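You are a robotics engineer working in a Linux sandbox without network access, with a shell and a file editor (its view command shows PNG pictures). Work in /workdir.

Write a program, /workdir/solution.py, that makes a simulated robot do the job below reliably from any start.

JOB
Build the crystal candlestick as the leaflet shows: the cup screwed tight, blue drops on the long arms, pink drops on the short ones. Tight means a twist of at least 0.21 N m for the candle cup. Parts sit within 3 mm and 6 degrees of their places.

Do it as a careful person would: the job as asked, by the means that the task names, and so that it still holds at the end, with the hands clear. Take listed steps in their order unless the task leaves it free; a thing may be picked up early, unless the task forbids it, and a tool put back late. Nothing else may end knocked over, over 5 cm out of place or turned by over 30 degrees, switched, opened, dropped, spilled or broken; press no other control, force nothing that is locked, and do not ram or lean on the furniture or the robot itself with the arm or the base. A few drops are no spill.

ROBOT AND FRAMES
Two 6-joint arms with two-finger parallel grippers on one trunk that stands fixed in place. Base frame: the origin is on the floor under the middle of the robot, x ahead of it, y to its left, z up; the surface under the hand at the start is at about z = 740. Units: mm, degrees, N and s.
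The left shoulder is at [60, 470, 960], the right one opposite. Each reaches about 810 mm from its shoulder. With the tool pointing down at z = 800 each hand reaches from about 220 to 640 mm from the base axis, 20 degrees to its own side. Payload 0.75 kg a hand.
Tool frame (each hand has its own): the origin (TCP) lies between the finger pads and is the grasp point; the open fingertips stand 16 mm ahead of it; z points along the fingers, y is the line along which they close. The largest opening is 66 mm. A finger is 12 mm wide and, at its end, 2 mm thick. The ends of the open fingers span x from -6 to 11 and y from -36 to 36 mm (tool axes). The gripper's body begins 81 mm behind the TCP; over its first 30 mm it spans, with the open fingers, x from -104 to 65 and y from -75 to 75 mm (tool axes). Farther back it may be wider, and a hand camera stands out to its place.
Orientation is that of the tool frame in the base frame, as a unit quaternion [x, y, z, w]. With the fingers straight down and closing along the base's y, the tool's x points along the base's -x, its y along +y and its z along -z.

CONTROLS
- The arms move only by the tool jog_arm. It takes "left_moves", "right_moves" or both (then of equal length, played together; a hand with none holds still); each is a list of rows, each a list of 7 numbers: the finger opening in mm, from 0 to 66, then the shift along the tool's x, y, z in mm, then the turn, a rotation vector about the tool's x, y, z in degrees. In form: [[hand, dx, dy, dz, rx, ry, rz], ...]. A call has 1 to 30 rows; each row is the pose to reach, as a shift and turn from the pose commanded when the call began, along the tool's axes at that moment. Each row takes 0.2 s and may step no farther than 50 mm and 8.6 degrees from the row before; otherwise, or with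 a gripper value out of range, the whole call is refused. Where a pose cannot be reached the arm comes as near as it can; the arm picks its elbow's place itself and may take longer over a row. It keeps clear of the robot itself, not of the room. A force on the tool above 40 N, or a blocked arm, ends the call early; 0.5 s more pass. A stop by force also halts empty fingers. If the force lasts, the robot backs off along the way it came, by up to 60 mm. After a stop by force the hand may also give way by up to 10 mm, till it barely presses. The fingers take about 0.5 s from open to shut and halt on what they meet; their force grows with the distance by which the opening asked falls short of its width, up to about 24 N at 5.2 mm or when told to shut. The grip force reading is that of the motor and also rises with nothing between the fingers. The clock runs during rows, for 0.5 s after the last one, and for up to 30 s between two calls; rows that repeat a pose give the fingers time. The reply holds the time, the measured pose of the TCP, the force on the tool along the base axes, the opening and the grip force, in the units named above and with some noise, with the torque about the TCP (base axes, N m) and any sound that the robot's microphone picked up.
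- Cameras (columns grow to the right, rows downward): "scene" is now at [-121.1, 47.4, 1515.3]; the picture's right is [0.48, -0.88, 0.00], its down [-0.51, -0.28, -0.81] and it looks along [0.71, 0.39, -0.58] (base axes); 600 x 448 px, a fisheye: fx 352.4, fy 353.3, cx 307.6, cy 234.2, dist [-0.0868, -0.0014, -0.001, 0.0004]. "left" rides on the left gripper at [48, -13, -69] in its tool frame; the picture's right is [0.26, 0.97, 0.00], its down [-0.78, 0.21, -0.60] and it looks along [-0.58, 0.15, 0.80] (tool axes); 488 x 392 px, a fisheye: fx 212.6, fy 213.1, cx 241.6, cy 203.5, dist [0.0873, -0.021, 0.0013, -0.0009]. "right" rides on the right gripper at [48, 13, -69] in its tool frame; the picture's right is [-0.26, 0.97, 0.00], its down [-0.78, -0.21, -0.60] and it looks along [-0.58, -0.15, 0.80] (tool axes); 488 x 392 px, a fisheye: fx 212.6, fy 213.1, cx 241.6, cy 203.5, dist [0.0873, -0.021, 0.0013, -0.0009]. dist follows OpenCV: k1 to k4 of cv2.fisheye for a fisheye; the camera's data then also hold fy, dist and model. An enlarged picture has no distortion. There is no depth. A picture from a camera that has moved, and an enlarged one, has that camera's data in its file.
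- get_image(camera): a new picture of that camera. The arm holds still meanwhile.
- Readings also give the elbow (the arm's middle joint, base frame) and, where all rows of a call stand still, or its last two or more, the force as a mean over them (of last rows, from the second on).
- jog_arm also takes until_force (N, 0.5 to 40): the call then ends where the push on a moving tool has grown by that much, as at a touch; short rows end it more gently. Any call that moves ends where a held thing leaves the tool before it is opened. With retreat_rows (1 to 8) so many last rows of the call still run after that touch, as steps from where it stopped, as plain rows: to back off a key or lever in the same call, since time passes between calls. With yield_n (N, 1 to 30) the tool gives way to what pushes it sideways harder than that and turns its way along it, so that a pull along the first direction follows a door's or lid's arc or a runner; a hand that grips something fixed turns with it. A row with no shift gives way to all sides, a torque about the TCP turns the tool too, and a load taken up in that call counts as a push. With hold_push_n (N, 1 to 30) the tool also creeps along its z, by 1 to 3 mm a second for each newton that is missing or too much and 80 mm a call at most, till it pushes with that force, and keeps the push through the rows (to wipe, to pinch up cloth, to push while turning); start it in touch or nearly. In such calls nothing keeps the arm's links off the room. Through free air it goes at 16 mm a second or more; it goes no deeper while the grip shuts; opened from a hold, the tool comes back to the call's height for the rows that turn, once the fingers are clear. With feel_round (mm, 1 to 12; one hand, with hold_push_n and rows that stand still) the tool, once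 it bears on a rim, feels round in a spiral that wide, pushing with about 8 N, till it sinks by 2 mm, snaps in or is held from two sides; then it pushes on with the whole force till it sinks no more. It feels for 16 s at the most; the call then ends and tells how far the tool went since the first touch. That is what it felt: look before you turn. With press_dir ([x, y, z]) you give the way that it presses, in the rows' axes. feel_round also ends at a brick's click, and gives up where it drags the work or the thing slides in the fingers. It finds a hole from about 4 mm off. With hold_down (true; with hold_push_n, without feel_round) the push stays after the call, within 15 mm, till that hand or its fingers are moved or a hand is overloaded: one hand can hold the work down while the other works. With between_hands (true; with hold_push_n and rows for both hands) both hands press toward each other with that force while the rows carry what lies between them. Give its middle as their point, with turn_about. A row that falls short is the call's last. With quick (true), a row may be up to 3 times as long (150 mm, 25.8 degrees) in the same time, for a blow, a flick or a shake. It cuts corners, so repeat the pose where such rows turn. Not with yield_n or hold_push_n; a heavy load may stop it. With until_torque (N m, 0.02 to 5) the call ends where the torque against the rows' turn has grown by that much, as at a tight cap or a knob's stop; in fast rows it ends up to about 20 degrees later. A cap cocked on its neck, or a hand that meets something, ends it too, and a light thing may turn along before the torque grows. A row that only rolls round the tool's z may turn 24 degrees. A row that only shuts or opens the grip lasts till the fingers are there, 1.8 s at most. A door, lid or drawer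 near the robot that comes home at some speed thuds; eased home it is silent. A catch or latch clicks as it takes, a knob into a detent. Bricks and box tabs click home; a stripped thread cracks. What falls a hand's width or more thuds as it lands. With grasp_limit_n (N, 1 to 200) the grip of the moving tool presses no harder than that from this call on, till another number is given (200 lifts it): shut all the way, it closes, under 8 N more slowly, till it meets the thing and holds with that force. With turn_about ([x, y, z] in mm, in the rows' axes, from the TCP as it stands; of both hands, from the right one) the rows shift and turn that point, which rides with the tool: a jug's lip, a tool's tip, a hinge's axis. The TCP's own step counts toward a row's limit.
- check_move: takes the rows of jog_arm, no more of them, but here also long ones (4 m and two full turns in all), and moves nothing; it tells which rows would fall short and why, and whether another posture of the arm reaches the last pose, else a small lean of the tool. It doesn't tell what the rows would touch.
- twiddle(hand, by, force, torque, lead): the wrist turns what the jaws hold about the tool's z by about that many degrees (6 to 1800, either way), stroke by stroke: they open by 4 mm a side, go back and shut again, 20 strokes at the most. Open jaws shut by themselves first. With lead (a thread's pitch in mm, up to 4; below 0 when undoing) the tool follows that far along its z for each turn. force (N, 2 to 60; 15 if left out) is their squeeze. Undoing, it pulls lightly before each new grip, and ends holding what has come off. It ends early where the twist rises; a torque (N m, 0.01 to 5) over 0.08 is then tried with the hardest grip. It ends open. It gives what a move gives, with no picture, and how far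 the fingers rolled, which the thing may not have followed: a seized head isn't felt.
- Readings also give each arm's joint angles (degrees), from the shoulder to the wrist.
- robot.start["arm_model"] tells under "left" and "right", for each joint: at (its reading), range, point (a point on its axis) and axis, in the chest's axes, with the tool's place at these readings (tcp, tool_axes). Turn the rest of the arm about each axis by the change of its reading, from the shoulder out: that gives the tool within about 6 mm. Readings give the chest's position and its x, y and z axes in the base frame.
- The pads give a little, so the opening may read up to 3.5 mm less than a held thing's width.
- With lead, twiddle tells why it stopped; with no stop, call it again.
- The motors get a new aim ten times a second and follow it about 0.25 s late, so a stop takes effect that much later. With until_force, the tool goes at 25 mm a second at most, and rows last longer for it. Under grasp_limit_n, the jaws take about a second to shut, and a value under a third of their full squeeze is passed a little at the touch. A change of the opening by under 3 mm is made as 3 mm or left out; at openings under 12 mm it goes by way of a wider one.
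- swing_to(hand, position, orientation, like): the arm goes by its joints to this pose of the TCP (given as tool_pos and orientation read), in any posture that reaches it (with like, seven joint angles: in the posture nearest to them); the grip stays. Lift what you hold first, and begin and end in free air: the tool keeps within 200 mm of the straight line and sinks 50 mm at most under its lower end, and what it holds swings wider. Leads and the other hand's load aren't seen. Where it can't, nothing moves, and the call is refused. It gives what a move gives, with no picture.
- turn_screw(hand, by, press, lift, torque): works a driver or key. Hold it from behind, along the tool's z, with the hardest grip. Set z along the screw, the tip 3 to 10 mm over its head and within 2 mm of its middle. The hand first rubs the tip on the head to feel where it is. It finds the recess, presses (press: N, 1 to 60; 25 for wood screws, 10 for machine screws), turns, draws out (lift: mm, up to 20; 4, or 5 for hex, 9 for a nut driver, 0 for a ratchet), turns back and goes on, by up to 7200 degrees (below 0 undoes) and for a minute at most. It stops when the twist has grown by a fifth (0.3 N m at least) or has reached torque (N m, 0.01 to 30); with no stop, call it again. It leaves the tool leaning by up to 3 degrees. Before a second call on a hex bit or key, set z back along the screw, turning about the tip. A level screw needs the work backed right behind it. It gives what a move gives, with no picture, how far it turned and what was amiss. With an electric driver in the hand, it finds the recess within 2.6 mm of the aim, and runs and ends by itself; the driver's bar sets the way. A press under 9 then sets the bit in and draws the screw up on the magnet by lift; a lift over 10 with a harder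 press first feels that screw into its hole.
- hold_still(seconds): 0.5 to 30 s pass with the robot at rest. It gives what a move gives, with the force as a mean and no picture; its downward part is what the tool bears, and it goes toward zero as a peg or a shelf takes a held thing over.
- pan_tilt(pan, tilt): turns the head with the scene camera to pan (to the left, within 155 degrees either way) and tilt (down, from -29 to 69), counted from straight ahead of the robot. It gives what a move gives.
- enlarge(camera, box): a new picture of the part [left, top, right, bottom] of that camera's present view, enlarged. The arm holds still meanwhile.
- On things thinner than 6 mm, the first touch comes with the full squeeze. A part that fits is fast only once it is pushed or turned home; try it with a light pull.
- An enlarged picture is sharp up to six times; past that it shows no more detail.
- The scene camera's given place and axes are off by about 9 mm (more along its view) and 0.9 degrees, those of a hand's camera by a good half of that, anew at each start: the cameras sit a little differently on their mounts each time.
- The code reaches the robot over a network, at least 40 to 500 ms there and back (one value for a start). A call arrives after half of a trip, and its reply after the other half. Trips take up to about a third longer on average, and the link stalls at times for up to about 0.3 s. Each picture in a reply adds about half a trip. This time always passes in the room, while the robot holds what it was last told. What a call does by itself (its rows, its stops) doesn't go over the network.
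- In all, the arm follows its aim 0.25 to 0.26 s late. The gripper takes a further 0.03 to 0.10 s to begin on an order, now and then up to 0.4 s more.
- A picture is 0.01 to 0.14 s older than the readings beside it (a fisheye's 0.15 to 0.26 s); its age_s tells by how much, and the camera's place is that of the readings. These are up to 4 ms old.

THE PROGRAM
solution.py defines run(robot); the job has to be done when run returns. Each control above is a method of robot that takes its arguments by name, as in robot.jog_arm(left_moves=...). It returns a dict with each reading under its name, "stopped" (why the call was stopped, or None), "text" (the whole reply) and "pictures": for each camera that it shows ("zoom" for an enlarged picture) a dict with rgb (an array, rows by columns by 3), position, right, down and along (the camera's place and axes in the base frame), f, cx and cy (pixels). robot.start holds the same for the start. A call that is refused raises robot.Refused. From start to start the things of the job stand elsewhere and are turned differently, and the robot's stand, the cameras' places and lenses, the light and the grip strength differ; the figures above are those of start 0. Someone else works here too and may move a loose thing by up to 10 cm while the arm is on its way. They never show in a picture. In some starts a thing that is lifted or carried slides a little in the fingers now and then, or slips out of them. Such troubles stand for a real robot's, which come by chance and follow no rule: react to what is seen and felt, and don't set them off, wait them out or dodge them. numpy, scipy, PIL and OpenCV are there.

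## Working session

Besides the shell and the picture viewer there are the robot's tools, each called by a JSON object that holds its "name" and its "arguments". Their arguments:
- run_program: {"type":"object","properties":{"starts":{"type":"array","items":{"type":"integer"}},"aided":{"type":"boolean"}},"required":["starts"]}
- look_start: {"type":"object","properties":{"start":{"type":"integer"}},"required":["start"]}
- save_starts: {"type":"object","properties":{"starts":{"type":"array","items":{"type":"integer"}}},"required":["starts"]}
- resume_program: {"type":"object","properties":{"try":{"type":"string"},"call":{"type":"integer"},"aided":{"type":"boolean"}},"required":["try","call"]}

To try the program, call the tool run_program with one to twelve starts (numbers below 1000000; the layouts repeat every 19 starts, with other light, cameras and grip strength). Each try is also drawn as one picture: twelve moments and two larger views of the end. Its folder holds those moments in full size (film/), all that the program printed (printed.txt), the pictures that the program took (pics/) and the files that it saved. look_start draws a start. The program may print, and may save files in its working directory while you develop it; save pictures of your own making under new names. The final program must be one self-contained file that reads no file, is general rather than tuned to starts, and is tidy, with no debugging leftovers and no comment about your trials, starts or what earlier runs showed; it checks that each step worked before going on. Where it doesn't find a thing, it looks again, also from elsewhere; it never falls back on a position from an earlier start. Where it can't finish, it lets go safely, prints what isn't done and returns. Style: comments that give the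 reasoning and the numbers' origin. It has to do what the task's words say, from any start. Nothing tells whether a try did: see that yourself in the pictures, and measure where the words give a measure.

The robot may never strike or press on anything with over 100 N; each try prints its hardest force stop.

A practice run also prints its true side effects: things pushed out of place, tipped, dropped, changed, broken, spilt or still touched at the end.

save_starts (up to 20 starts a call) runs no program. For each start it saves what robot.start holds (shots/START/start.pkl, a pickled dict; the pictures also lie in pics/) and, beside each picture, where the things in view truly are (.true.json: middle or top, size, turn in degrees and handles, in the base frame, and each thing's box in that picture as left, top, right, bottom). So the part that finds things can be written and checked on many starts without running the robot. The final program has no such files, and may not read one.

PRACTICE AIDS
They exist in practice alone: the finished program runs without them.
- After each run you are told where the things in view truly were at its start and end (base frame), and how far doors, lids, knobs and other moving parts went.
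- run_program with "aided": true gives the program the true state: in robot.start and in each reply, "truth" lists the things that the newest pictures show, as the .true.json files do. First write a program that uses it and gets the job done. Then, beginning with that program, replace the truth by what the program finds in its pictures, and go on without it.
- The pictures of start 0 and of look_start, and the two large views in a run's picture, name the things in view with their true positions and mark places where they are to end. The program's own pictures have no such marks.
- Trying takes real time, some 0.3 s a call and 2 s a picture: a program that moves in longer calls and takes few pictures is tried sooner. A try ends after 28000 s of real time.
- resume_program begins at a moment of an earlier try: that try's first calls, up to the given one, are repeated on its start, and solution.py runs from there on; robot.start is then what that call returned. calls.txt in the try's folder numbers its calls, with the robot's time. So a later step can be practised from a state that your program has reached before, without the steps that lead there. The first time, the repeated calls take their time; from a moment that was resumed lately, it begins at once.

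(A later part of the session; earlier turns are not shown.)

```bash
cd /workdir && cat src/f_hand.py
```

```text
# ---------------------------------------------------------------- moving an arm

# A joint stays behind its aim by a band of friction against its last direction of travel, by a
# share of its load (per N m) and by a rest. These are first guesses; each move refines them.
LAG = np.array([[0.12, 0.74, 0.38, 0.12, 0.16, 0.13], [0, -0.115, -0.1, -0.5, -0.4, 0], [0] * 6]).T * DEG
LAG_DOUBT = np.array([[0.03, 0.12, 0.08, 0.04, 0.05, 0.04], [0, 0.02, 0.03, 0.2, 0.2, 0], [0.1] * 6]).T * DEG
LAG_SCATTER = np.array([0.08, 0.12, 0.18, 0.17, 0.2, 0.18]) * DEG
STIFFNESS = np.array([4.0, 4.2, 3.0, 0.7, 0.7, 0.15]) / DEG      # N m per radian
ROLL_FRICTION = 0.05                                              # N m
ROW_SHIFT, ROW_TURN = 28.0, 5.5 * DEG     # a row's limits, less room for the friction bands
OPEN = 66.0


def within_range(q):
    return bool(((q >= JOINT_LOW) & (q <= JOINT_HIGH)).all())


class Hand(ArmModel):
    """An arm that is steered by its joints' readings and keeps clear of what the world holds."""

    def __init__(self, robot, world, side):
        super().__init__(world.errors, side, robot.start)
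        self.robot, self.world, self.held, self.grip = robot, world, None, OPEN
        self.width, self.seat = 0.0, None     # of what it holds: where it would land, on what
        self.reply, self.parked, self.adrift = robot.start, False, True
        self.aim = self.wanted = self.q               # joint angles: as commanded, as meant
        self.way = np.zeros(6)                        # -1 to 1: where in its friction band
        self.lags, self.lags_cov = LAG.copy(), LAG_DOUBT[..., None] ** 2 * np.eye(3)

    def take(self, reply):
        self.reply, self.opening = reply, reply[self.name + '_grip_width']
        self.q = joints_for(self.name, self.pose_in(reply))
        return reply

    def causes(self, q):
        return np.c_[self.way, gravity_load(*forward(self.name, q), self.payload), np.ones(6)]

    def lag(self, q):
        """How far the aim has to lead for the joints to get to q on their present way."""
        return (self.lags * self.causes(q)).sum(1)

    def learn(self):
        """A Kalman step for the lag of each joint that has just been driven in free air."""
        causes = self.causes(self.q)
        self.lags_cov[:, 2, 2] += (0.3 * LAG_SCATTER) ** 2
        for k in np.flatnonzero(abs(self.way) == 1):
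            push = self.lags_cov[k] @ causes[k]
            gain = push / (causes[k] @ push + LAG_SCATTER[k] ** 2)
            miss = self.aim[k] - self.q[k] - self.lags[k] @ causes[k]
            self.lags[k] += gain * np.clip(miss, -DEG, DEG)
            self.lags_cov[k] -= np.outer(gain, push)

    def send(self, aims, **options):
        """One call of jog_arm through these commanded joint angles."""
        origin = inverse(forward(self.name, self.aim)[0])
        rows = [[float(self.grip), *(between(np.eye(4), origin @ forward(self.name, aim)[0])
                                     / spread(1, 1)).round(3).tolist()] for aim in aims]
        before = self.q  #D
        self.take(self.robot.jog_arm(**{self.name + '_moves': rows}, **options))
        self.aim = aims[-1]
        DBG.move(self, before, len(rows), options)  #D
        if self.reply['stopped']:
            self.lost_aim()
        if self.held and (self.opening < self.width / 2 or 'left the tool' in str(self.reply['stopped'])):
            self.lost_part()
        return self.reply

    def lost_part(self):
        """The foot is never carried high. Any other part may be anywhere now, unless it was right
        over the hole that it came from, or over the stem or hook that it was bound for."""
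        thing, self.held, self.payload = self.held, None, 0.0
        if thing.kind == 'foot':
            thing.put(on_table(thing.pose), spread([3, 3, 0.1], [0.15, 0.15, 5]))
        elif self.seat and level_distance(self.seat[1].pose[:3] @ self.seat[0][:, 3], thing.place) < 25:
            thing.put(self.seat[0], spread(0.7, 3), self.seat[1])
            self.world.unconfirmed.append(thing)
        else:
            thing.put(NOWHERE, STANDING)
        raise Setback(f'the {thing.name} has slipped out')

    def lost_aim(self):
        """After a call that chose its own end, the aim is only known to lie near the readings."""
        self.way[:], self.wanted, self.aim, self.adrift = 0, self.q, self.q, True

    def swing(self, q):
        """In free air: to these readings by the robot's own path, which leaves the aim known."""
        self.way[:] = 0
        aim = q + self.lag(q)
        pose = forward(self.name, aim)[0]
        self.take(self.robot.swing_to(
            hand=self.name, position=pose[:3, 3].tolist(), like=np.insert(aim / DEG, 2, 0).tolist(),
            orientation=Rotation.from_matrix(pose[:3, :3]).as_quat().tolist()))
        self.aim, self.wanted, self.adrift = aim, self.q, False

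    def aims_along(self, corners, pace):
        """An aim for each row along straight lines through these readings, easing in and out."""
        corners = np.vstack([self.wanted, corners])
        # Each call's aim scatters by a millimetre or so; a joint that has nowhere to go is left
        # in the middle of its friction band, where that doesn't stir it.
        self.way[np.ptp(corners, axis=0) < 0.1 * DEG] = 0
        rows = [0.0]
        for first, second in zip(corners, corners[1:]):
            poses = [forward(self.name, q)[0] for q in np.linspace(first, second, 3)]
            steps = np.array([between(*poses[:2]), between(*poses[1:])])
            rows.append(rows[-1] + 1e-6 + 2 / pace * max(
                np.linalg.norm(steps[:, :3], axis=1).max() / ROW_SHIFT,
                np.linalg.norm(steps[:, 3:], axis=1).max() / ROW_TURN))
        count = int(np.ceil(rows[-1] + 1.2))
        speeds = np.minimum(np.minimum(np.arange(count) + 1.5, np.arange(count, 0, -1) - 0.2), 2)
        aims = []
        for stop in np.cumsum(speeds) / speeds.sum() * rows[-1]:
            q = np.array([np.interp(stop, rows, column) for column in corners.T])
            self.way = np.clip(self.way + (q - self.wanted) / (0.08 * DEG), -1, 1)
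            self.wanted = q
            aims.append(q + self.lag(q))
        return aims + aims[-1:] * 2     # time to come to rest, as pictures are a quarter second old

    def follow(self, legs, pace, learn=True):
        aims = [aim for leg in legs for aim in self.aims_along(leg, pace)]
        self.parked = False
        for part in np.array_split(aims, int(np.ceil(len(aims) / 30))):
            if self.send(part)['stopped']:
                raise Setback(f"the {self.name} arm was stopped: {self.reply['stopped']}")
        miss = between(forward(self.name, self.q)[0], forward(self.name, self.wanted)[0])
        if np.linalg.norm(miss / spread(25, 10)) > 1:     # twice what friction can explain
            self.lost_aim()
            raise Setback(f'the {self.name} arm has not gone where it was sent')
        if learn and not self.adrift:
            self.learn()

    def readings_for(self, tool):
        """Like joints_to, but never more than 2 degrees into the margins of the joints' ranges."""
        q = np.clip(self.joints_to(tool), JOINT_LOW - 2 * DEG, JOINT_HIGH + 2 * DEG)
        if np.linalg.norm(between(self.tool_at(q), tool) / spread(25, 7)) > 1:
            raise Setback(f'the {self.name} arm does not reach that far')
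        return q

    def line_to(self, tool):
        """Joint readings along a straight line to this true pose; None if any is out of range."""
        start = self.tool_at(self.wanted)
        twist = between(start, tool)
        count = 1 + int(max(np.linalg.norm(twist[:3]) / 12, np.linalg.norm(twist[3:]) / (8 * DEG)))
        line = [self.joints_to(nudged(start, twist * (k + 1) / count)) for k in range(count)]
        return line if all(map(within_range, line[1:] or line)) else None

    def move(self, tool, pace=0.5, learn=True):
        self.follow([self.line_to(tool) or [self.readings_for(tool)]], pace, learn)

    def settle(self, tool, within=1.0, tries=4):
        """Works the tool to this true pose against friction, as near as it gets in so many tries."""
        goal = self.readings_for(tool)
        for attempt in range(tries + 1):
            miss = between(self.tool, tool)
            off = np.linalg.norm(miss * [1, 1, 0.5, 40, 40, 25])
            if off <= within or (attempt == tries and off < 6):
                DBG.say('      settled', attempt, miss / spread(1, 1))  #D
                return
            _, points, axes = forward(self.name, self.q)
            reach = np.linalg.norm(np.cross(axes, tool[:3, 3] - points), axis=1) + 25
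            wrong = abs(goal - self.q) * reach > within / 2
            self.way, self.wanted = np.sign(goal - self.q) * wrong, np.where(wrong, goal, self.q)
            self.send([self.wanted + self.lag(goal)] * 2)
            self.learn()
        self.lost_aim()
        raise Setback(f'the {self.name} arm stays {off:.0f} mm off its goal')

    def press(self, force, rows=3):
        """From rest against something firm: bears straight down on it with this force (N)."""
        tool, points, axes = forward(self.name, self.q)
        torques = -force * np.cross(axes, tool[:3, 3] - points)[:, 2] / 1000
        self.way, self.wanted = np.clip(torques * 4, -1, 1), self.q
        last = self.q + self.lag(self.q) + torques / STIFFNESS
        return self.send([*np.linspace(self.aim, last, rows + 1)[1:], last])

    def feel_down(self):
        """Straight down till the hand or its load bears on something, or the table is reached."""
        depths = np.linspace(0, self.tool[2, 3] - TABLE, 31)[1:]
        rows = [[self.grip, *(-depth * self.tool[2, :3]).tolist(), 0, 0, 0] for depth in depths]
        self.take(self.robot.jog_arm(**{self.name + '_moves': rows}, until_force=8))
        self.lost_aim()

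    def roll(self, angle, step, **options):
        """Turns the last joint alone; clockwise as seen from the wrist if the angle is positive."""
        turns = np.linspace(0, angle, 1 + int(np.ceil(abs(angle) / step)))[1:]
        for part in np.array_split(turns, int(np.ceil(max(abs(angle) / (170 * DEG), len(turns) / 30)))):
            steps = (part - part[0] + turns[0])[:, None] * np.eye(6)[5] * MIRROR[self.name]
            self.wanted = self.wanted + steps[-1]
            if self.send(self.aim + steps, **options)['stopped']:
                break
        return self.reply

    def twist(self):
        """The torque (N m) with which the wrist turns clockwise, beyond its own friction.

        The reading scatters by 0.035 N m, so it is averaged with what the joint's lag tells.
        """
        lag = MIRROR[self.name] * (self.aim - self.q)[5] * STIFFNESS[5]
        read = -np.dot(self.reply[self.name + '_ft_torque'], self.tool[:3, 2])
        DBG.say('      twist lag %.3f read %.2f' % (lag, read), self.reply[self.name + '_contact_force'], self.opening, self.reply[self.name + '_gripper_force'])  #D
        return (2 * lag + read) / 3 - ROLL_FRICTION

    def fingers(self, opening, rows=4):
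        """Opens or shuts the fingers while the arm rests where it is."""
        self.grip, self.way[:], self.wanted = opening, 0, self.q
        self.send([self.q + self.lag(self.q)] * rows)

    def grips(self, width):
        """Whether the fingers have shut to this width, less what the pads give."""
        return -5 < self.opening - width < 3

    def room(self, tool, points, opening=None, cargo=None):
        """The clearance of fingers, and of body, forearm and cargo, from points, table, platform."""
        opening = self.opening if opening is None else opening
        _, joints, _ = forward(self.name, joints_for(self.name, tool))
        along = np.clip((points - joints[2]) @ (joints[3] - joints[2]) / FOREARM ** 2, 0, 1)
        forearm = np.linalg.norm(points - joints[2] - np.outer(along, joints[3] - joints[2]), axis=1)
        near = carry(inverse(tool), points[np.linalg.norm(points - carry(tool, -60 * Z), axis=1) < 240])
        bulk = [(piece, np.eye(4)) for piece in HAND_BODY]
        if cargo:
            bulk.append((HULLS[cargo[0]], cargo[1]))
        gaps = []
        for solids in (finger_solids(np.eye(4), opening), bulk):
            corners = np.vstack([carry(tool @ pose, piece.corners) for piece, pose in solids])
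            gaps.append(min([corners[:, 2].min() - TABLE, PLATFORM.distance(corners).min()]
                            + [piece.distance(carry(inverse(pose), near)).min(initial=60)
                               for piece, pose in solids]))
        return gaps[0], min(gaps[1], forearm.min(initial=500) - 45)

    def route(self, goal):
        """Corners in joint space of a free path to these readings: direct, else over the top."""
        points = self.world.obstacles()
        cargo = (self.held.kind, self.held.own) if self.held else None
        error = self.tool @ inverse(forward(self.name, self.q)[0])

        def gap(q):
            tool = error @ forward(self.name, q)[0]
            return min(self.room(tool, points, self.grip or None, cargo)), tool[:3, 3]

        def free(first, second, margin):
            """The margin has to be kept all along, but toward the ends it narrows to theirs."""
            share, length = 0.0, np.abs((second - first) * [600, 600, 500, 200, 200, 120]).sum() + 1
            while share < 1:
                room, place = gap(first + share * (second - first))
                needed = min(margin, *(min(0.8 * least, least) - 1 + np.linalg.norm(place - end) / 5
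                                       for least, end in ends))
                if room < needed:
                    return False
                share += (room - needed + max(needed / 2, 4)) / length
            return True

        def raised(q, shift):
            pose = shifted(forward(self.name, q)[0], shift)
            return np.clip(joints_for(self.name, pose), JOINT_LOW, JOINT_HIGH)

        start = self.wanted
        ends = gap(start), gap(goal)
        for margin in (30, 15):
            if free(start, goal, margin):
                return [goal]
            for attempt in range(40):
                shifts = ((attempt % 5 + 1) * 35 * Z
                          + (attempt > 4) * self.world.random.normal(0, 35, (2, 3)))
                up, over = raised(start, shifts[0]), raised(goal, shifts[1])
                for path in ([over, goal], [up, goal], [up, over, goal]):
                    legs = list(zip([start] + path, path))
                    if all(free(*leg, margin) for leg in legs[::-1]):
                        return path
        raise Setback(f'no free way for the {self.name} arm')

    def travel(self, tool):
        if self.adrift:
            self.swing(self.q)
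        # The arm trails its aim and would cut the corners, so it comes to rest at each.
        self.follow([[corner] for corner in self.route(self.readings_for(tool))],
                    0.7 if self.held else 1.0)

    def park(self):
        """Out to its own side, where it neither hides the table nor hinders the other arm."""
        if not self.parked:
            self.travel(self.parking())
            self.parked = True

    def parking(self):
        return frame([330, -500 * MIRROR[self.name], 1050], tool_axes(0, 0))

    def picture(self, points, margin=0.0, widest=150):
        if self.white is None:
            self.white = table_colour(self.robot.get_image(camera=self.name)['pictures'][self.name]['rgb'])
        self.age()
        return Picture(self, enlarge(self.robot, self, points, margin, widest), self.white)

    def sees(self, point):
        """Whether the point lies within 45 degrees of the camera's axis and near enough to tell."""
        ahead = carry(inverse(self.eye), point)
        return np.hypot(ahead[0], ahead[1]) < ahead[2] and np.linalg.norm(ahead) < 450

    def look(self, thing, part=None, least=0.5):
        """Takes a picture of the thing, or of some points of it, and fits it."""
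        return self.world.fit(self.picture_of(thing, part), thing, least)

    def picture_of(self, thing, part=None, margin=5.0):
        """The picture leaves the more margin, the less sure the thing's place is."""
        points = (np.vstack([carry(pose, piece.corners) for piece, pose in thing.marks()[0]])
                  if part is None else carry(thing.pose, part))
        rates = np.linalg.solve(lever(points.mean(0)), thing.rates() - self.eye_rates())[:3]
        doubt = np.sqrt(np.trace(rates @ self.errors.cov @ rates.T) / 2)
        return self.picture(points, margin + 2.5 * doubt)

    def look_at_fingers(self):
        """With the empty fingers half shut, so that both tips fit into one sharp picture."""
        self.fingers(24.0)
        picture = self.picture(carry(self.tool, block((-10, 10), (-22, 22), (-12, 16))), 12)
        self.grip = OPEN
        return self.fit_fingers(picture)

    def fit_fingers(self, picture):
        """From a wrong distance one finger alone may fit, so several are tried; all rests on this
        fit, so it only counts if three quarters of the outline are found."""
        errors, along = self.errors, self.camera.start + 2
        x, cov = errors.x, errors.cov
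        trials = [(0.75, x, cov)]
        for sigmas in range(-3, 4):
            errors.x, errors.cov = x.copy(), cov
            errors.x[along] += sigmas * np.sqrt(cov[along, along])
            merit = self.world.fit(picture, Fingertips(self)) - 0.02 * abs(sigmas)
            trials.append((merit, errors.x, errors.cov))
        _, errors.x, errors.cov = max(trials, key=lambda trial: trial[0])
        return errors.x is not x
```

```bash
cd /workdir && cat src/g_plan.py
```

```text
# ---------------------------------------------------------------- choosing grips and places

# The least that a plan leaves: mm round the fingers, mm round the rest of the arm, and degrees of
# the elbow's range. Once under way, the barest will do.
CLEARANCE, CRAMPED, BAREST = (3, 8, 7), (1, 5, 3), (0, 2, 0)
TILTS = np.array([0, 10, 20, 30, 40, 50, -12, -25]) * DEG


def opening_for(kind, cramped=False):
    return min(OPEN, GRIPS[kind][2] + (9 if cramped else 14 if kind in DROP_HEIGHT else 20))


def grip_pose(kind, yaw, tilt, grips=GRIPS):
    """The tool's pose in the part's frame."""
    height, ahead, _ = grips[kind]
    axes = tool_axes(yaw, tilt)
    return frame(height * Z - ahead * axes[:, 2], axes)


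def side_grip(thing, tilt, roll=0.0):
    """The like for a part on its side, drawn back till the fingertips are 3 mm over the table;
    None if they then no longer reach 2 mm past its axis."""
    kind, under = thing.kind, underside(thing)
    grip = grip_pose(kind, under + roll + np.pi * (tilt < 0), tilt, SIDE_GRIPS)
    tips = np.vstack([carry(pose, piece.corners)
                      for piece, pose in finger_solids(grip, opening_for(kind, cramped=True))[::2]])
    back = max(0.0, (tips @ level(under)).max() + 3.1 - ON_SIDE[kind]) / (grip[:3, 2] @ level(under))
    if ((tips - back * grip[:3, 2]) @ level(under + roll)).max() < 2:
        return None
    return backed(grip, back)


def width_at(kind, grip):
    """How wide the part is where this grip takes it."""
    height = carry(grip, GRIPS[kind][1] * Z)[2]
    return min(GRIPS[kind], SIDE_GRIPS[kind], key=lambda hold: abs(hold[0] - height))[2]


def underside(thing):
    """The heading, in its own frame, of the side that a part lies on, or would be laid on."""
    return heading(thing.own[2] * (1 if thing.hand else -1))


def strain(hand, tool, elbow_room):
    """A cost of this pose for the arm: nearly stretched, wrist near its limits; else infinite."""
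    q = joints_for(hand.name, tool)
    room = np.minimum(q - JOINT_LOW, JOINT_HIGH - q) / DEG
    if room.min() < 0 or room[2] < elbow_room:
        return np.inf
    return np.maximum(0, 1 - room / [10, 10, 32, 40, 20, 40]) ** 2 @ [3, 3, 5, 3, 3, 3] + abs(q[5]) / 3


def pose_cost(hand, tools, points, opening, least=CLEARANCE):
    """The worst strain and crowding over these tool poses; infinite if one is barred."""
    cost = max(strain(hand, tool, least[2]) for tool in tools)
    if np.isinf(cost):
        return cost
    gaps = np.min([hand.room(tool, points, opening) for tool in tools], axis=0)
    if (gaps < least[:2]).any():
        return np.inf
    return cost + 3 * (np.maximum(0, 1 - gaps / [12, 25]) ** 2).sum()


def backed(tool, distance):
    """The tool drawn back along its fingers."""
    return shifted(tool, -distance * tool[:3, 2])


def grips_for(thing, cramped):
    """Yields each grip worth trying, after a cost for the tool's lean."""
    if thing.lies:
        # Taken aslant by about 45 degrees, it can be stood up with the opposite slant.
        rolls = np.array([0, -10, 10, -20, 20, -30, 30] if cramped else [0]) * DEG
        for tilt, sign, roll in itertools.product(np.arange(40, 135, 5) * DEG, (1, -1), rolls):
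            grip = side_grip(thing, sign * tilt, roll)
            if grip is not None:
                yield abs(np.cos(tilt)) + 3 * abs(roll), grip
        return
    step = 180 if thing.kind in DROP_HEIGHT else 5 if cramped else 15
    tilts = np.arange(-25, 56, 5) * DEG if cramped else TILTS
    for tilt, yaw in itertools.product(tilts, np.arange(0, 360, step) * DEG):
        yield abs(tilt) + (tilt < 0) / 2, grip_pose(thing.kind, yaw, tilt)


def ways_to_take(hands, thing, cramped=False):
    """Yields (cost, hand, grip) of each way in which the thing can be taken and lifted.

    For a cramped place it tries more turns and tilts, opens less and makes do with less room.
    """
    points = hands[0].world.obstacles([thing])
    least = CRAMPED if cramped or thing.lies else CLEARANCE
    for (lean, grip), hand in itertools.product(grips_for(thing, cramped), hands):
        tool = thing.pose @ grip
        cost = pose_cost(hand, [tool, backed(tool, 50), shifted(tool, 30 * Z)], points,
                         opening_for(thing.kind, cramped), least)
        if np.isfinite(cost):
            yield cost + lean, hand, grip


def ease_of_taking(hands, thing):
    """The cost of the best grip, capped; the search ends at the first that is good enough."""
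    least = 20.0
    for way in ways_to_take(hands, thing):
        least = min(least, way[0])
        if least < 2.5:
            return 2.5
    return least


def best_setting(hand, kind, grip, poses, rise, skip=(), least=CLEARANCE):
    """Of these poses for a part held by this grip, the easiest to come down on: (cost, pose)."""
    points = hand.world.obstacles(skip)
    costs = [pose_cost(hand, [pose @ grip, shifted(pose @ grip, rise * Z)], points,
                       opening_for(kind), least) for pose in poses]
    return min(costs), poses[int(np.argmin(costs))]


def best_way(hands, thing, goals, rise, cramped=False):
    """The hand and grip that best serve to take the thing and to set it into a goal, if any."""
    best, least, onward = None, np.inf, {}
    for cost, hand, grip in sorted(ways_to_take(hands, thing, cramped), key=lambda way: way[0]):
        if not goals:
            return hand, grip
        if cost >= least:
            break
        # Goals are turned in even steps, and grips that differ by such a step fare alike.
        key = hand, round(grip[2, 0], 3), round(grip[2, 2], 3), round(heading(grip[:, 1]) / DEG) % (360 // len(goals))
        if key not in onward:
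            onward[key] = best_setting(hand, thing.kind, grip, goals, rise, [thing])[0]
        if cost + onward[key] < least:
            best, least = (hand, grip), cost + onward[key]
    return best


def viewpoints(hand, point, distance):
    """Easy tool poses that point at this point from that far, well clear of everything."""
    points, outward = hand.world.obstacles(), heading(point - SHOULDER[hand.name])
    tools = [backed(frame(point, tool_axes(outward + yaw * DEG, tilt * DEG)), distance)
             for tilt in (20, 0, 40) for yaw in (0, -30, 30, -60, 60)]
    return [tool for tool in tools if pose_cost(hand, [tool], points, OPEN, (35, 40, 7)) < 4]


def varied(hand, tools, count):
    """Yields so many of these tool poses, each as unlike the earlier ones in posture as can be."""
    joints = np.array([joints_for(hand.name, tool) * [2, 2, 2, 1, 1, 0.7] for tool in tools])
    apart = np.full(len(tools), 10.0)
    for _ in range(min(count, len(tools))):
        pick = int(apart.argmax())
        apart = np.minimum(apart, np.linalg.norm(joints - joints[pick], axis=1))
        yield tools[pick]


def turned(place, step=15, first=0.0):
    return [upright(place, first + angle * DEG) for angle in range(0, 360, step)]


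def laid_out(hands, thing, place):
    """The few poses on its side at this place from which the thing is best taken aslant."""
    kind, points = thing.kind, hands[0].world.obstacles([thing])
    poses = [on_side(kind, place, yaw * DEG, underside(thing)) for yaw in range(0, 360, 20)]
    tools = [pose @ side_grip(thing, 50 * DEG) for pose in poses]
    costs = [min(pose_cost(hand, [tool, backed(tool, 50)], points, opening_for(kind), CRAMPED)
                 for hand in hands) for tool in tools]
    return [pose for pose, cost in zip(poses, costs) if cost < min(costs) + 1.5]


def distance_to_stretch(points, first, second):
    """Level distances between points and the stretches from first to second; these broadcast."""
    run, off = (second - first)[..., :2], (points - first)[..., :2]
    share = np.clip((off * run).sum(-1) / ((run * run).sum(-1) + 1e-9), 0, 1)
    return np.linalg.norm(off - share[..., None] * run, axis=-1)


def level_distance(points, place):
    return np.linalg.norm((points - place)[..., :2], axis=-1)


# How far from the stem a loose part has to stand, so that the hand's body (75 to 104 mm round the
# TCP) can fetch it past what is built by then: the bare stem, or the crown with its 84 mm arms.
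ELBOW_ROOM = {'round bead': 115, 'long bead': 115, 'crown': 170, 'cup': 170, 'candle': 160}


def building_site(world, table):
    """Where to build, and the loose parts that have to be set aside first.

    The left hand has to get over the stem with its fingers straight down, to screw the cup on,
    and the right hand has to bring the drops to it.
    """
    foot = world.all('foot')[0]
    inland = cv2.distanceTransform(np.pad(table, 1).astype(np.uint8), cv2.DIST_L2, 3)[1:-1, 1:-1] * CELL
    places = np.vstack([foot.place, GRID[(inland > 80) & (GRID[..., 0] > 300)]])
    left, right = (level_distance(places, SHOULDER[side]) for side in SIDES)
    cost = (np.maximum(0, left - 480) / 35) ** 2 + (np.maximum(0, right - 590) / 45) ** 2
    cost += 100 * ((left > 535) | (right > 700) | (left < 330)) + level_distance(places, foot.place) / 200
    cost[1:] += 1.5
    in_way = {}
    for thing in world.things:
        away = level_distance(places, thing.place)
        if isinstance(thing, Holder):
            ends = carry(thing.pose, [[-73, 0, 0], [73, 0, 0]])
            passing = np.min([distance_to_stretch(ends[0] + share * (ends[1] - ends[0]), foot.place, places)
                              for share in np.linspace(0, 1, 6)], axis=0)
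            now = distance_to_stretch(foot.place, *ends)
            cost += 100 * (passing < min(105, now - 2))
            cost += (np.maximum(0, 195 - distance_to_stretch(places, *ends)) / 15) ** 2
        elif thing.kind in ELBOW_ROOM and not thing.built_in:
            passing = distance_to_stretch(thing.place, foot.place, places)
            now = level_distance(thing.place, foot.place)
            in_way[thing] = ((away < ELBOW_ROOM[thing.kind])
                             | (passing < min(RADIUS['foot'] + RADIUS[thing.kind] + 10, now - 1)))
            cost += 4 * in_way[thing]
    best = cost.argmin()
    DBG.say('site', places[best], 'cost', cost[best], 'left', left[best], 'right', right[best], [t.kind for t in in_way if in_way[t][best]])  #D
    return places[best], [thing for thing in in_way if in_way[thing][best]]


def spare_places(world, table, thing, site):
    """Places to set the thing aside, the best first: clear of the building site, of the foot's way
    there and of all else."""
    inland = cv2.distanceTransform(np.pad(table, 1).astype(np.uint8), cv2.DIST_L2, 3)[1:-1, 1:-1] * CELL
    radius = RADIUS[thing.kind]
    places = GRID[::3, ::3][inland[::3, ::3] > radius + 25]
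    foot = world.all('foot')[0]
    places = places[(level_distance(places, site) > ELBOW_ROOM.get(thing.kind, 170) + 12)
                    & (distance_to_stretch(places, foot.place, site) > RADIUS['foot'] + radius + 20)]
    others = world.obstacles([thing])[::3]
    room = np.array([level_distance(others, place).min() for place in places]) - radius
    reach = np.minimum(*(level_distance(places, shoulder) for shoulder in SHOULDER.values()))
    cost = ((np.maximum(0, 60 - room) / 12) ** 2 + (np.maximum(0, reach - 520) / 50) ** 2
            + level_distance(places, thing.place) / 300 + 100 * (room < 20))
    # Of the best few places, prefer those where it doesn't bar the way to its neighbours.
    hands, tried, stood = list(world.arms.values()), [], (thing.base, thing.parent)
    while len(tried) < 8 and cost.min(initial=100) < 100:
        place, own = places[cost.argmin()], cost.min()
        cost[level_distance(places, place) < 45] = 100
        near = [other for other in world.things if other.kind in GRIPS and other is not thing
                and not other.built_in and level_distance(other.place, place) < 220]
        thing.base, thing.parent = NOWHERE, None
        own -= sum(ease_of_taking(hands, other) for other in near)
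        thing.base = upright(place)
        tried.append((own + sum(ease_of_taking(hands, other) for other in near + [thing]), place))
    thing.base, thing.parent = stood
    return [place for _, place in sorted(tried, key=lambda pair: pair[0])]
```

```bash
cd /workdir && cat src/h_bench.py
```

```text
# ---------------------------------------------------------------- taking and setting down

# Doubt (mm, degrees) about a part that was left alone for a while, and about one just let go.
LEFT_ALONE, LET_GO = spread([3, 3, 0], [0, 0, 2]), STANDING + spread([2, 2, 0], [0, 0, 3])
# Doubt about a part in the fingers, in the tool's axes: the pads fix y, but not x and z.
IN_FINGERS, SLID = spread([1, 0.4, 1], [1, 2, 1]), spread([4, 0.5, 4], [2, 8, 2])
ASKEW = spread([8, 8, 1], [8, 8, 10])
FOOT_MASS = 0.5
SEARCH_SPOTS = block((290, 520), (0, 230, -230), [TABLE])


class Bench:
    """Both hands and the head camera at the table: finds parts, takes them and sets them down."""

    def __init__(self, robot):
        self.robot, self.world, self.table, self.site = robot, World(), None, None
        self.head = HeadCamera(self.world.errors, robot.start['pictures']['scene'])
        self.hands = [Hand(robot, self.world, side) for side in SIDES]
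        self.world.arms = dict(zip(SIDES, self.hands))

    def part(self, kind):
        return self.world.all(kind)[0]

    def loose(self):
        """All that should be on the table by itself; an empty holder is of no more concern."""
        return [thing for thing in self.world.things if not thing.parent and thing.marks()[0]]

    def overview(self):
        for hand in self.hands:
            hand.park()
        return Survey(self.world, panorama(self.robot, self.head))

    def find_all(self):
        self.robot.pan_tilt(pan=0, tilt=45)
        self.head.given = camera_pose(self.robot.get_image(camera='scene')['pictures']['scene'])
        for hand in self.hands:
            hand.swing(hand.joints_to(hand.parking()))
            hand.parked = True
        survey = self.overview()
        for thing in self.loose():
            survey.find(thing)
        survey.map_table()
        for thing in self.loose():
            if not survey.in_front(thing, thing.place):
                thing.put(NOWHERE, STANDING)
        for hand in self.hands:
            self.calibrate(hand)
        for thing in self.loose():
            if thing.missing:
                self.search(thing, survey)
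        # By now it is better known where the head camera is.
        self.table = survey.map_table()

    def calibrate(self, hand):
        """Looks at the parts from very different postures, which brings out the arm's errors."""
        known = [thing for thing in self.loose() if not thing.missing]
        own = self.part('crown' if hand.name == 'left' else 'blue holder')
        spots = [thing.place for thing in (own, self.part('foot')) if thing in known]
        views = ([tool for spot in spots for tool in viewpoints(hand, spot + 40 * Z, 190)]
                 or viewpoints(hand, SEARCH_SPOTS[0], 260))
        finger_fits = 0
        for tool in varied(hand, views, 5):
            self.reach(hand, tool)
            if finger_fits < 2:
                finger_fits += hand.look_at_fingers()
            seen = [thing for thing in known if hand.sees(thing.place + 20 * Z)]
            seen.sort(key=lambda thing: np.linalg.norm(thing.place - hand.eye[:3, 3])
                      - 2 * RADIUS[thing.kind])
            for thing in seen[:3]:
                hand.look(thing)
        if not finger_fits:
            raise Setback(f'the {hand.name} camera does not make out its fingers')
        DBG.say('zeros', self.world.errors.x[hand.zeros] / DEG, 'camera', self.world.errors.x[hand.camera] / spread(1, 1))  #D

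    def look_again(self):
        """Finds anew whatever the head camera no longer sees where it was."""
        survey = self.overview()
        gone = []
        for thing in self.loose():
            thing.loosen(LEFT_ALONE)
            if thing.missing or not self.world.fit(survey.picture, thing):
                gone.append(thing)
        # From the head a round bead on its side looks much like one that stands.
        for thing in [thing for thing in gone if not survey.find(thing) or thing.kind in ON_SIDE]:
            self.search(thing, survey)

    def search(self, thing, survey):
        """With the hands' cameras: where it was, where the head sees its colour, then all over."""
        DBG.step('search', thing.kind)  #D
        spots = [thing.place] * (not thing.missing) + list(survey.sightings(thing, 2))
        for spot in spots + list(SEARCH_SPOTS):
            hand = self.nearer_hand(spot)
            for tool in viewpoints(hand, spot, 220)[:4:3]:
                self.reach(hand, tool)
                if (not thing.missing and hand.sees(thing.place)
                        and hand.look(thing, least=0.85 if thing.kind in ON_SIDE else 0.5)):
                    return
                if (Survey(self.world, hand.picture(spot[None], 170)).find(thing, fallen=True)
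                        and (thing.kind not in ON_SIDE or self.examine(thing))):
                    return
        thing.put(NOWHERE, STANDING)

    def examine(self, thing):
        """Tells from close by whether the thing stands or how it lies."""
        middle = carry(thing.pose, MARKS[thing.kind][1] * Z)
        hand = self.nearer_hand(middle)
        for number, tool in enumerate(varied(hand, viewpoints(hand, middle, 110), 2)):
            self.reach(hand, tool)
            if number:
                hand.look(thing)
            elif not Survey(self.world, hand.picture(middle[None], 70)).find(thing, fallen=True):
                return False
            if not thing.lies:
                return True
        thing.put(thing.pose, LET_GO + spread([0, 0, 0.5], 0))
        return True

    def nearer_hand(self, place):
        return min(self.hands, key=lambda hand: level_distance(place, SHOULDER[hand.name]))

    def reach(self, hand, tool):
        for other in self.hands:
            if other is not hand:
                other.park()
        hand.travel(tool)

    def sight(self, hand, thing):
        if hand.look(thing):
            return
        thing.root.loosen(2 * LEFT_ALONE)
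        if hand.look(thing):
            return
        if isinstance(thing.parent, Holder):
            # A drop that has been brushed may stand turned and askew in its hole.
            picture = hand.picture_of(thing, margin=20)
            poses = turned(thing.base[:3, 3], 20)[:9]
            _, own = self.world.best_fit(picture, thing, poses, ASKEW)
            if own is not None:
                thing.put(own, 2 * IN_HOLE, thing.parent)
                if self.world.fit(picture, thing):
                    return
        raise Setback(f'the {thing.name} is not where it was')

    def confirm(self, hand, thing):
        """Makes sure that a part just let go has stayed, if need be by looks from elsewhere."""
        if hand.sees(thing.place) and hand.look(thing):
            return
        thing.loosen(spread(2, 3))
        for tool in viewpoints(hand, carry(thing.pose, HULLS[thing.kind].centre), 150)[::3]:
            self.reach(hand, tool)
            if hand.look(thing):
                return
        thing.put(NOWHERE, STANDING)
        raise Setback(f'the {thing.name} has not stayed where it was put')

    def take(self, hand, thing, grip, cramped=False):
        """Closes in on the thing with a look at each stage, and grips it."""
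        DBG.step('take', thing.kind, hand.name, 'tilt', lean_of(frame(axes=-grip[:3, :3])) / DEG)  #D
        hand.grip = opening_for(thing.kind, cramped)
        self.reach(hand, backed(thing.pose @ grip, 100 if thing.kind == 'foot' else 75))
        thing.loosen(LEFT_ALONE)
        for distance in (30, 0):
            self.sight(hand, thing)
            if min(hand.room(thing.pose @ grip, self.world.obstacles([thing]), hand.grip)) < 0:
                raise Setback(f'the {thing.name} has to be taken in another way')
            hand.move(backed(thing.pose @ grip, distance))
        hand.look(thing)
        hand.settle(thing.pose @ grip, 0.7 if thing.lies else 1.5)
        hand.fingers(0)
        DBG.say('   width', hand.opening)  #D
        hand.width, hand.seat = width_at(thing.kind, grip), thing.parent and (thing.base, thing.parent)
        if not hand.grips(hand.width):
            raise Setback(f'the fingers shut to {hand.opening:.0f} mm on the {thing.name}')
        # The pads have pushed it to their middle and set its axis parallel to them.
        own = inverse(hand.tool) @ thing.pose
        own[:3, :3] = turn(own[1, 2] * np.cross(Y, own[:3, 2])) @ own[:3, :3]
        own[1, 3] -= carry(own, thing.pivot)[1]
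        thing.put(own, IN_FINGERS, hand)
        hand.held, hand.payload = thing, FOOT_MASS * (thing.kind == 'foot')

    def check_hold(self, hand):
        """Looks how the part sits in the fingers now; it may have slid or swung on the pads."""
        thing = hand.held
        thing.loosen(IN_FINGERS / 2)
        if hand.look(thing, least=0.6):
            return
        picture, before = hand.picture_of(thing, margin=25), thing.own
        pads, down = frame(GRIPS[thing.kind][1] * Z), -hand.tool[2, :3] * [1, 0, 1]
        poses = [nudged(pads, np.r_[slide * down, swing * DEG * Y]) @ inverse(pads) @ before
                 for swing in range(-45, 46, 15) for slide in (0, 10)]
        # A bead's outline changes little as it swings, so a wide swing needs a clearly better fit.
        _, own = self.world.best_fit(picture, thing, poses, SLID, handicap=lambda own: (
            np.linalg.norm(between(before, own)[3:]) / 3))
        if own is None:
            raise Setback(f'the {thing.name} is not seen in the fingers')
        thing.put(own, SLID / 2, hand)
        self.world.fit(picture, thing)

    def choose_goal(self, hand, goals, rise):
        """The easiest of these poses for the part as it sits in the fingers now."""
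        thing = hand.held
        cost, goal = best_setting(hand, thing.kind, inverse(thing.own), goals, rise, least=BAREST)
        if np.isinf(cost):
            raise Setback(f'the {thing.name} has to be taken anew')
        return goal

    def let_go(self, hand, pose, doubt, parent=None):
        """Opens the fingers; the part is then expected in this pose."""
        thing, hand.held, hand.payload = hand.held, None, 0.0
        thing.put(pose, doubt, parent)
        hand.fingers(opening_for(thing.kind))

    def fetch(self, thing, goals, rise):
        """Takes the thing so that it can be set into one of the goals; None if no grip serves."""
        if thing.missing:
            raise Setback(f'the {thing.name} is nowhere to be seen')
        for cramped in (False, True):
            way = best_way(self.hands, thing, goals, rise, cramped)
            if way:
                hand, grip = way
                self.take(hand, thing, grip, cramped)
                hand.move(shifted(hand.tool, (15 if thing.kind == 'foot' else 30) * Z), learn=False)
                return hand
        return None

    def set_down(self, hand, goals, holder=None):
        """Onto the table or into a holder. The heavy foot is kept just over the table."""
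        thing = hand.held
        DBG.step('set down', thing.kind)  #D
        goal = self.choose_goal(hand, goals, 30)

        def tool(height):
            return shifted(goal, height * Z) @ inverse(thing.own)

        if thing.kind == 'foot':
            hand.move(tool(15), learn=False)
        else:
            self.reach(hand, tool(35))
        self.check_hold(hand)
        self.choose_goal(hand, [goal], 15)
        if holder:
            hand.settle(tool(25))
        hand.move(tool(5), 0.3, learn=False)
        hand.payload = 0.0
        hand.move(tool(-2), 0.15, learn=False)
        if holder:
            self.let_go(hand, inverse(holder.pose) @ goal, 2 * IN_HOLE, holder)
        else:
            self.let_go(hand, shifted(goal, (thing.place - goal[:3, 3]) * [1, 1, 0]), LET_GO)
        hand.move(backed(hand.tool, 100 if thing.kind == 'foot' else 60))
        self.confirm(hand, thing)

    def resting_places(self, thing):
        """Yields (goals, holder): free holes for a drop, else free places on the table. What can't
        be stood up as it lies or is held is laid down so that it can be."""
        places = spare_places(self.world, self.table, thing, self.site)
        if thing.kind in DROP_HEIGHT:
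            holder = self.part(thing.kind + ' holder')
            for hole in HOLES * (not holder.missing):
                if all(level_distance(drop.own[:3, 3], hole[:3, 3]) > 20 for drop in holder.marks()[1]):
                    yield turned(carry(holder.pose, hole[:3, 3]), 180, holder.yaw), holder
        else:
            for place in places:
                yield turned(place), None
        if thing.kind in ON_SIDE and (thing.hand or thing.lies and self.fetch(thing, [], 0)):
            for goals in filter(None, (laid_out(self.hands, thing, place) for place in places)):
                yield goals, None

    def set_aside(self, thing):
        for goals, holder in self.resting_places(thing):
            hand = thing.hand or self.fetch(thing, goals, 35)
            if hand and np.isfinite(best_setting(hand, thing.kind, inverse(thing.own), goals, 35,
                                                 least=CRAMPED)[0]):
                return self.set_down(hand, goals, holder)
        raise Setback(f'there is no place to set the {thing.name} aside')

    def withdraw(self, hand):
        """Out of whatever it was at: straight up with a part, straight back without."""
        thing, foot = hand.held, self.part('foot')
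        hand.fingers(hand.grip)
        if hand.held is foot:
            self.set_down(hand, [on_table(foot.pose)])
        elif hand.held:
            outward = carry(thing.pose, thing.pivot) - foot.place
            away = np.hypot(*outward[:2])
            if away < ARM_LENGTH.get(thing.kind, 0) + 5 and abs(outward[2] - CROWN_SEAT) < 15:
                # Its ring may be on a hook: over the end post and off it.
                hand.move(shifted(hand.tool, (CROWN_SEAT + 4 - outward[2]) * Z), 0.12, learn=False)
                hand.move(shifted(hand.tool, 30 * level(heading(outward))), 0.12, learn=False)
            rise = max(30, (away < 30) * (TABLE + STEM_TOP + 40 - thing.place[2]))
            hand.move(shifted(hand.tool, rise * Z), 0.3, learn=False)
        elif not hand.parked:
            hand.fingers(min(OPEN, max(hand.grip, hand.opening + 14)))
            if min(hand.room(hand.tool, self.world.obstacles())) < 30:
                hand.move(backed(hand.tool, 50), 0.3, learn=False)

    def recover(self, anyhow=False):
        """After a setback: hands clear, all parts found again, and nothing held.

        As the last resort a part is put down anyhow, on whatever lies beneath it.
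        """
        for hand in self.hands:
            if anyhow and hand.held:
                hand.feel_down()
                self.let_go(hand, NOWHERE, STANDING)
            self.withdraw(hand)
        while self.world.unconfirmed:
            thing = self.world.unconfirmed.pop()
            with suppress(Setback):
                self.confirm(self.nearer_hand(thing.place), thing)
        self.look_again()
        for hand in self.hands:
            if hand.held:
                self.set_aside(hand.held)
```

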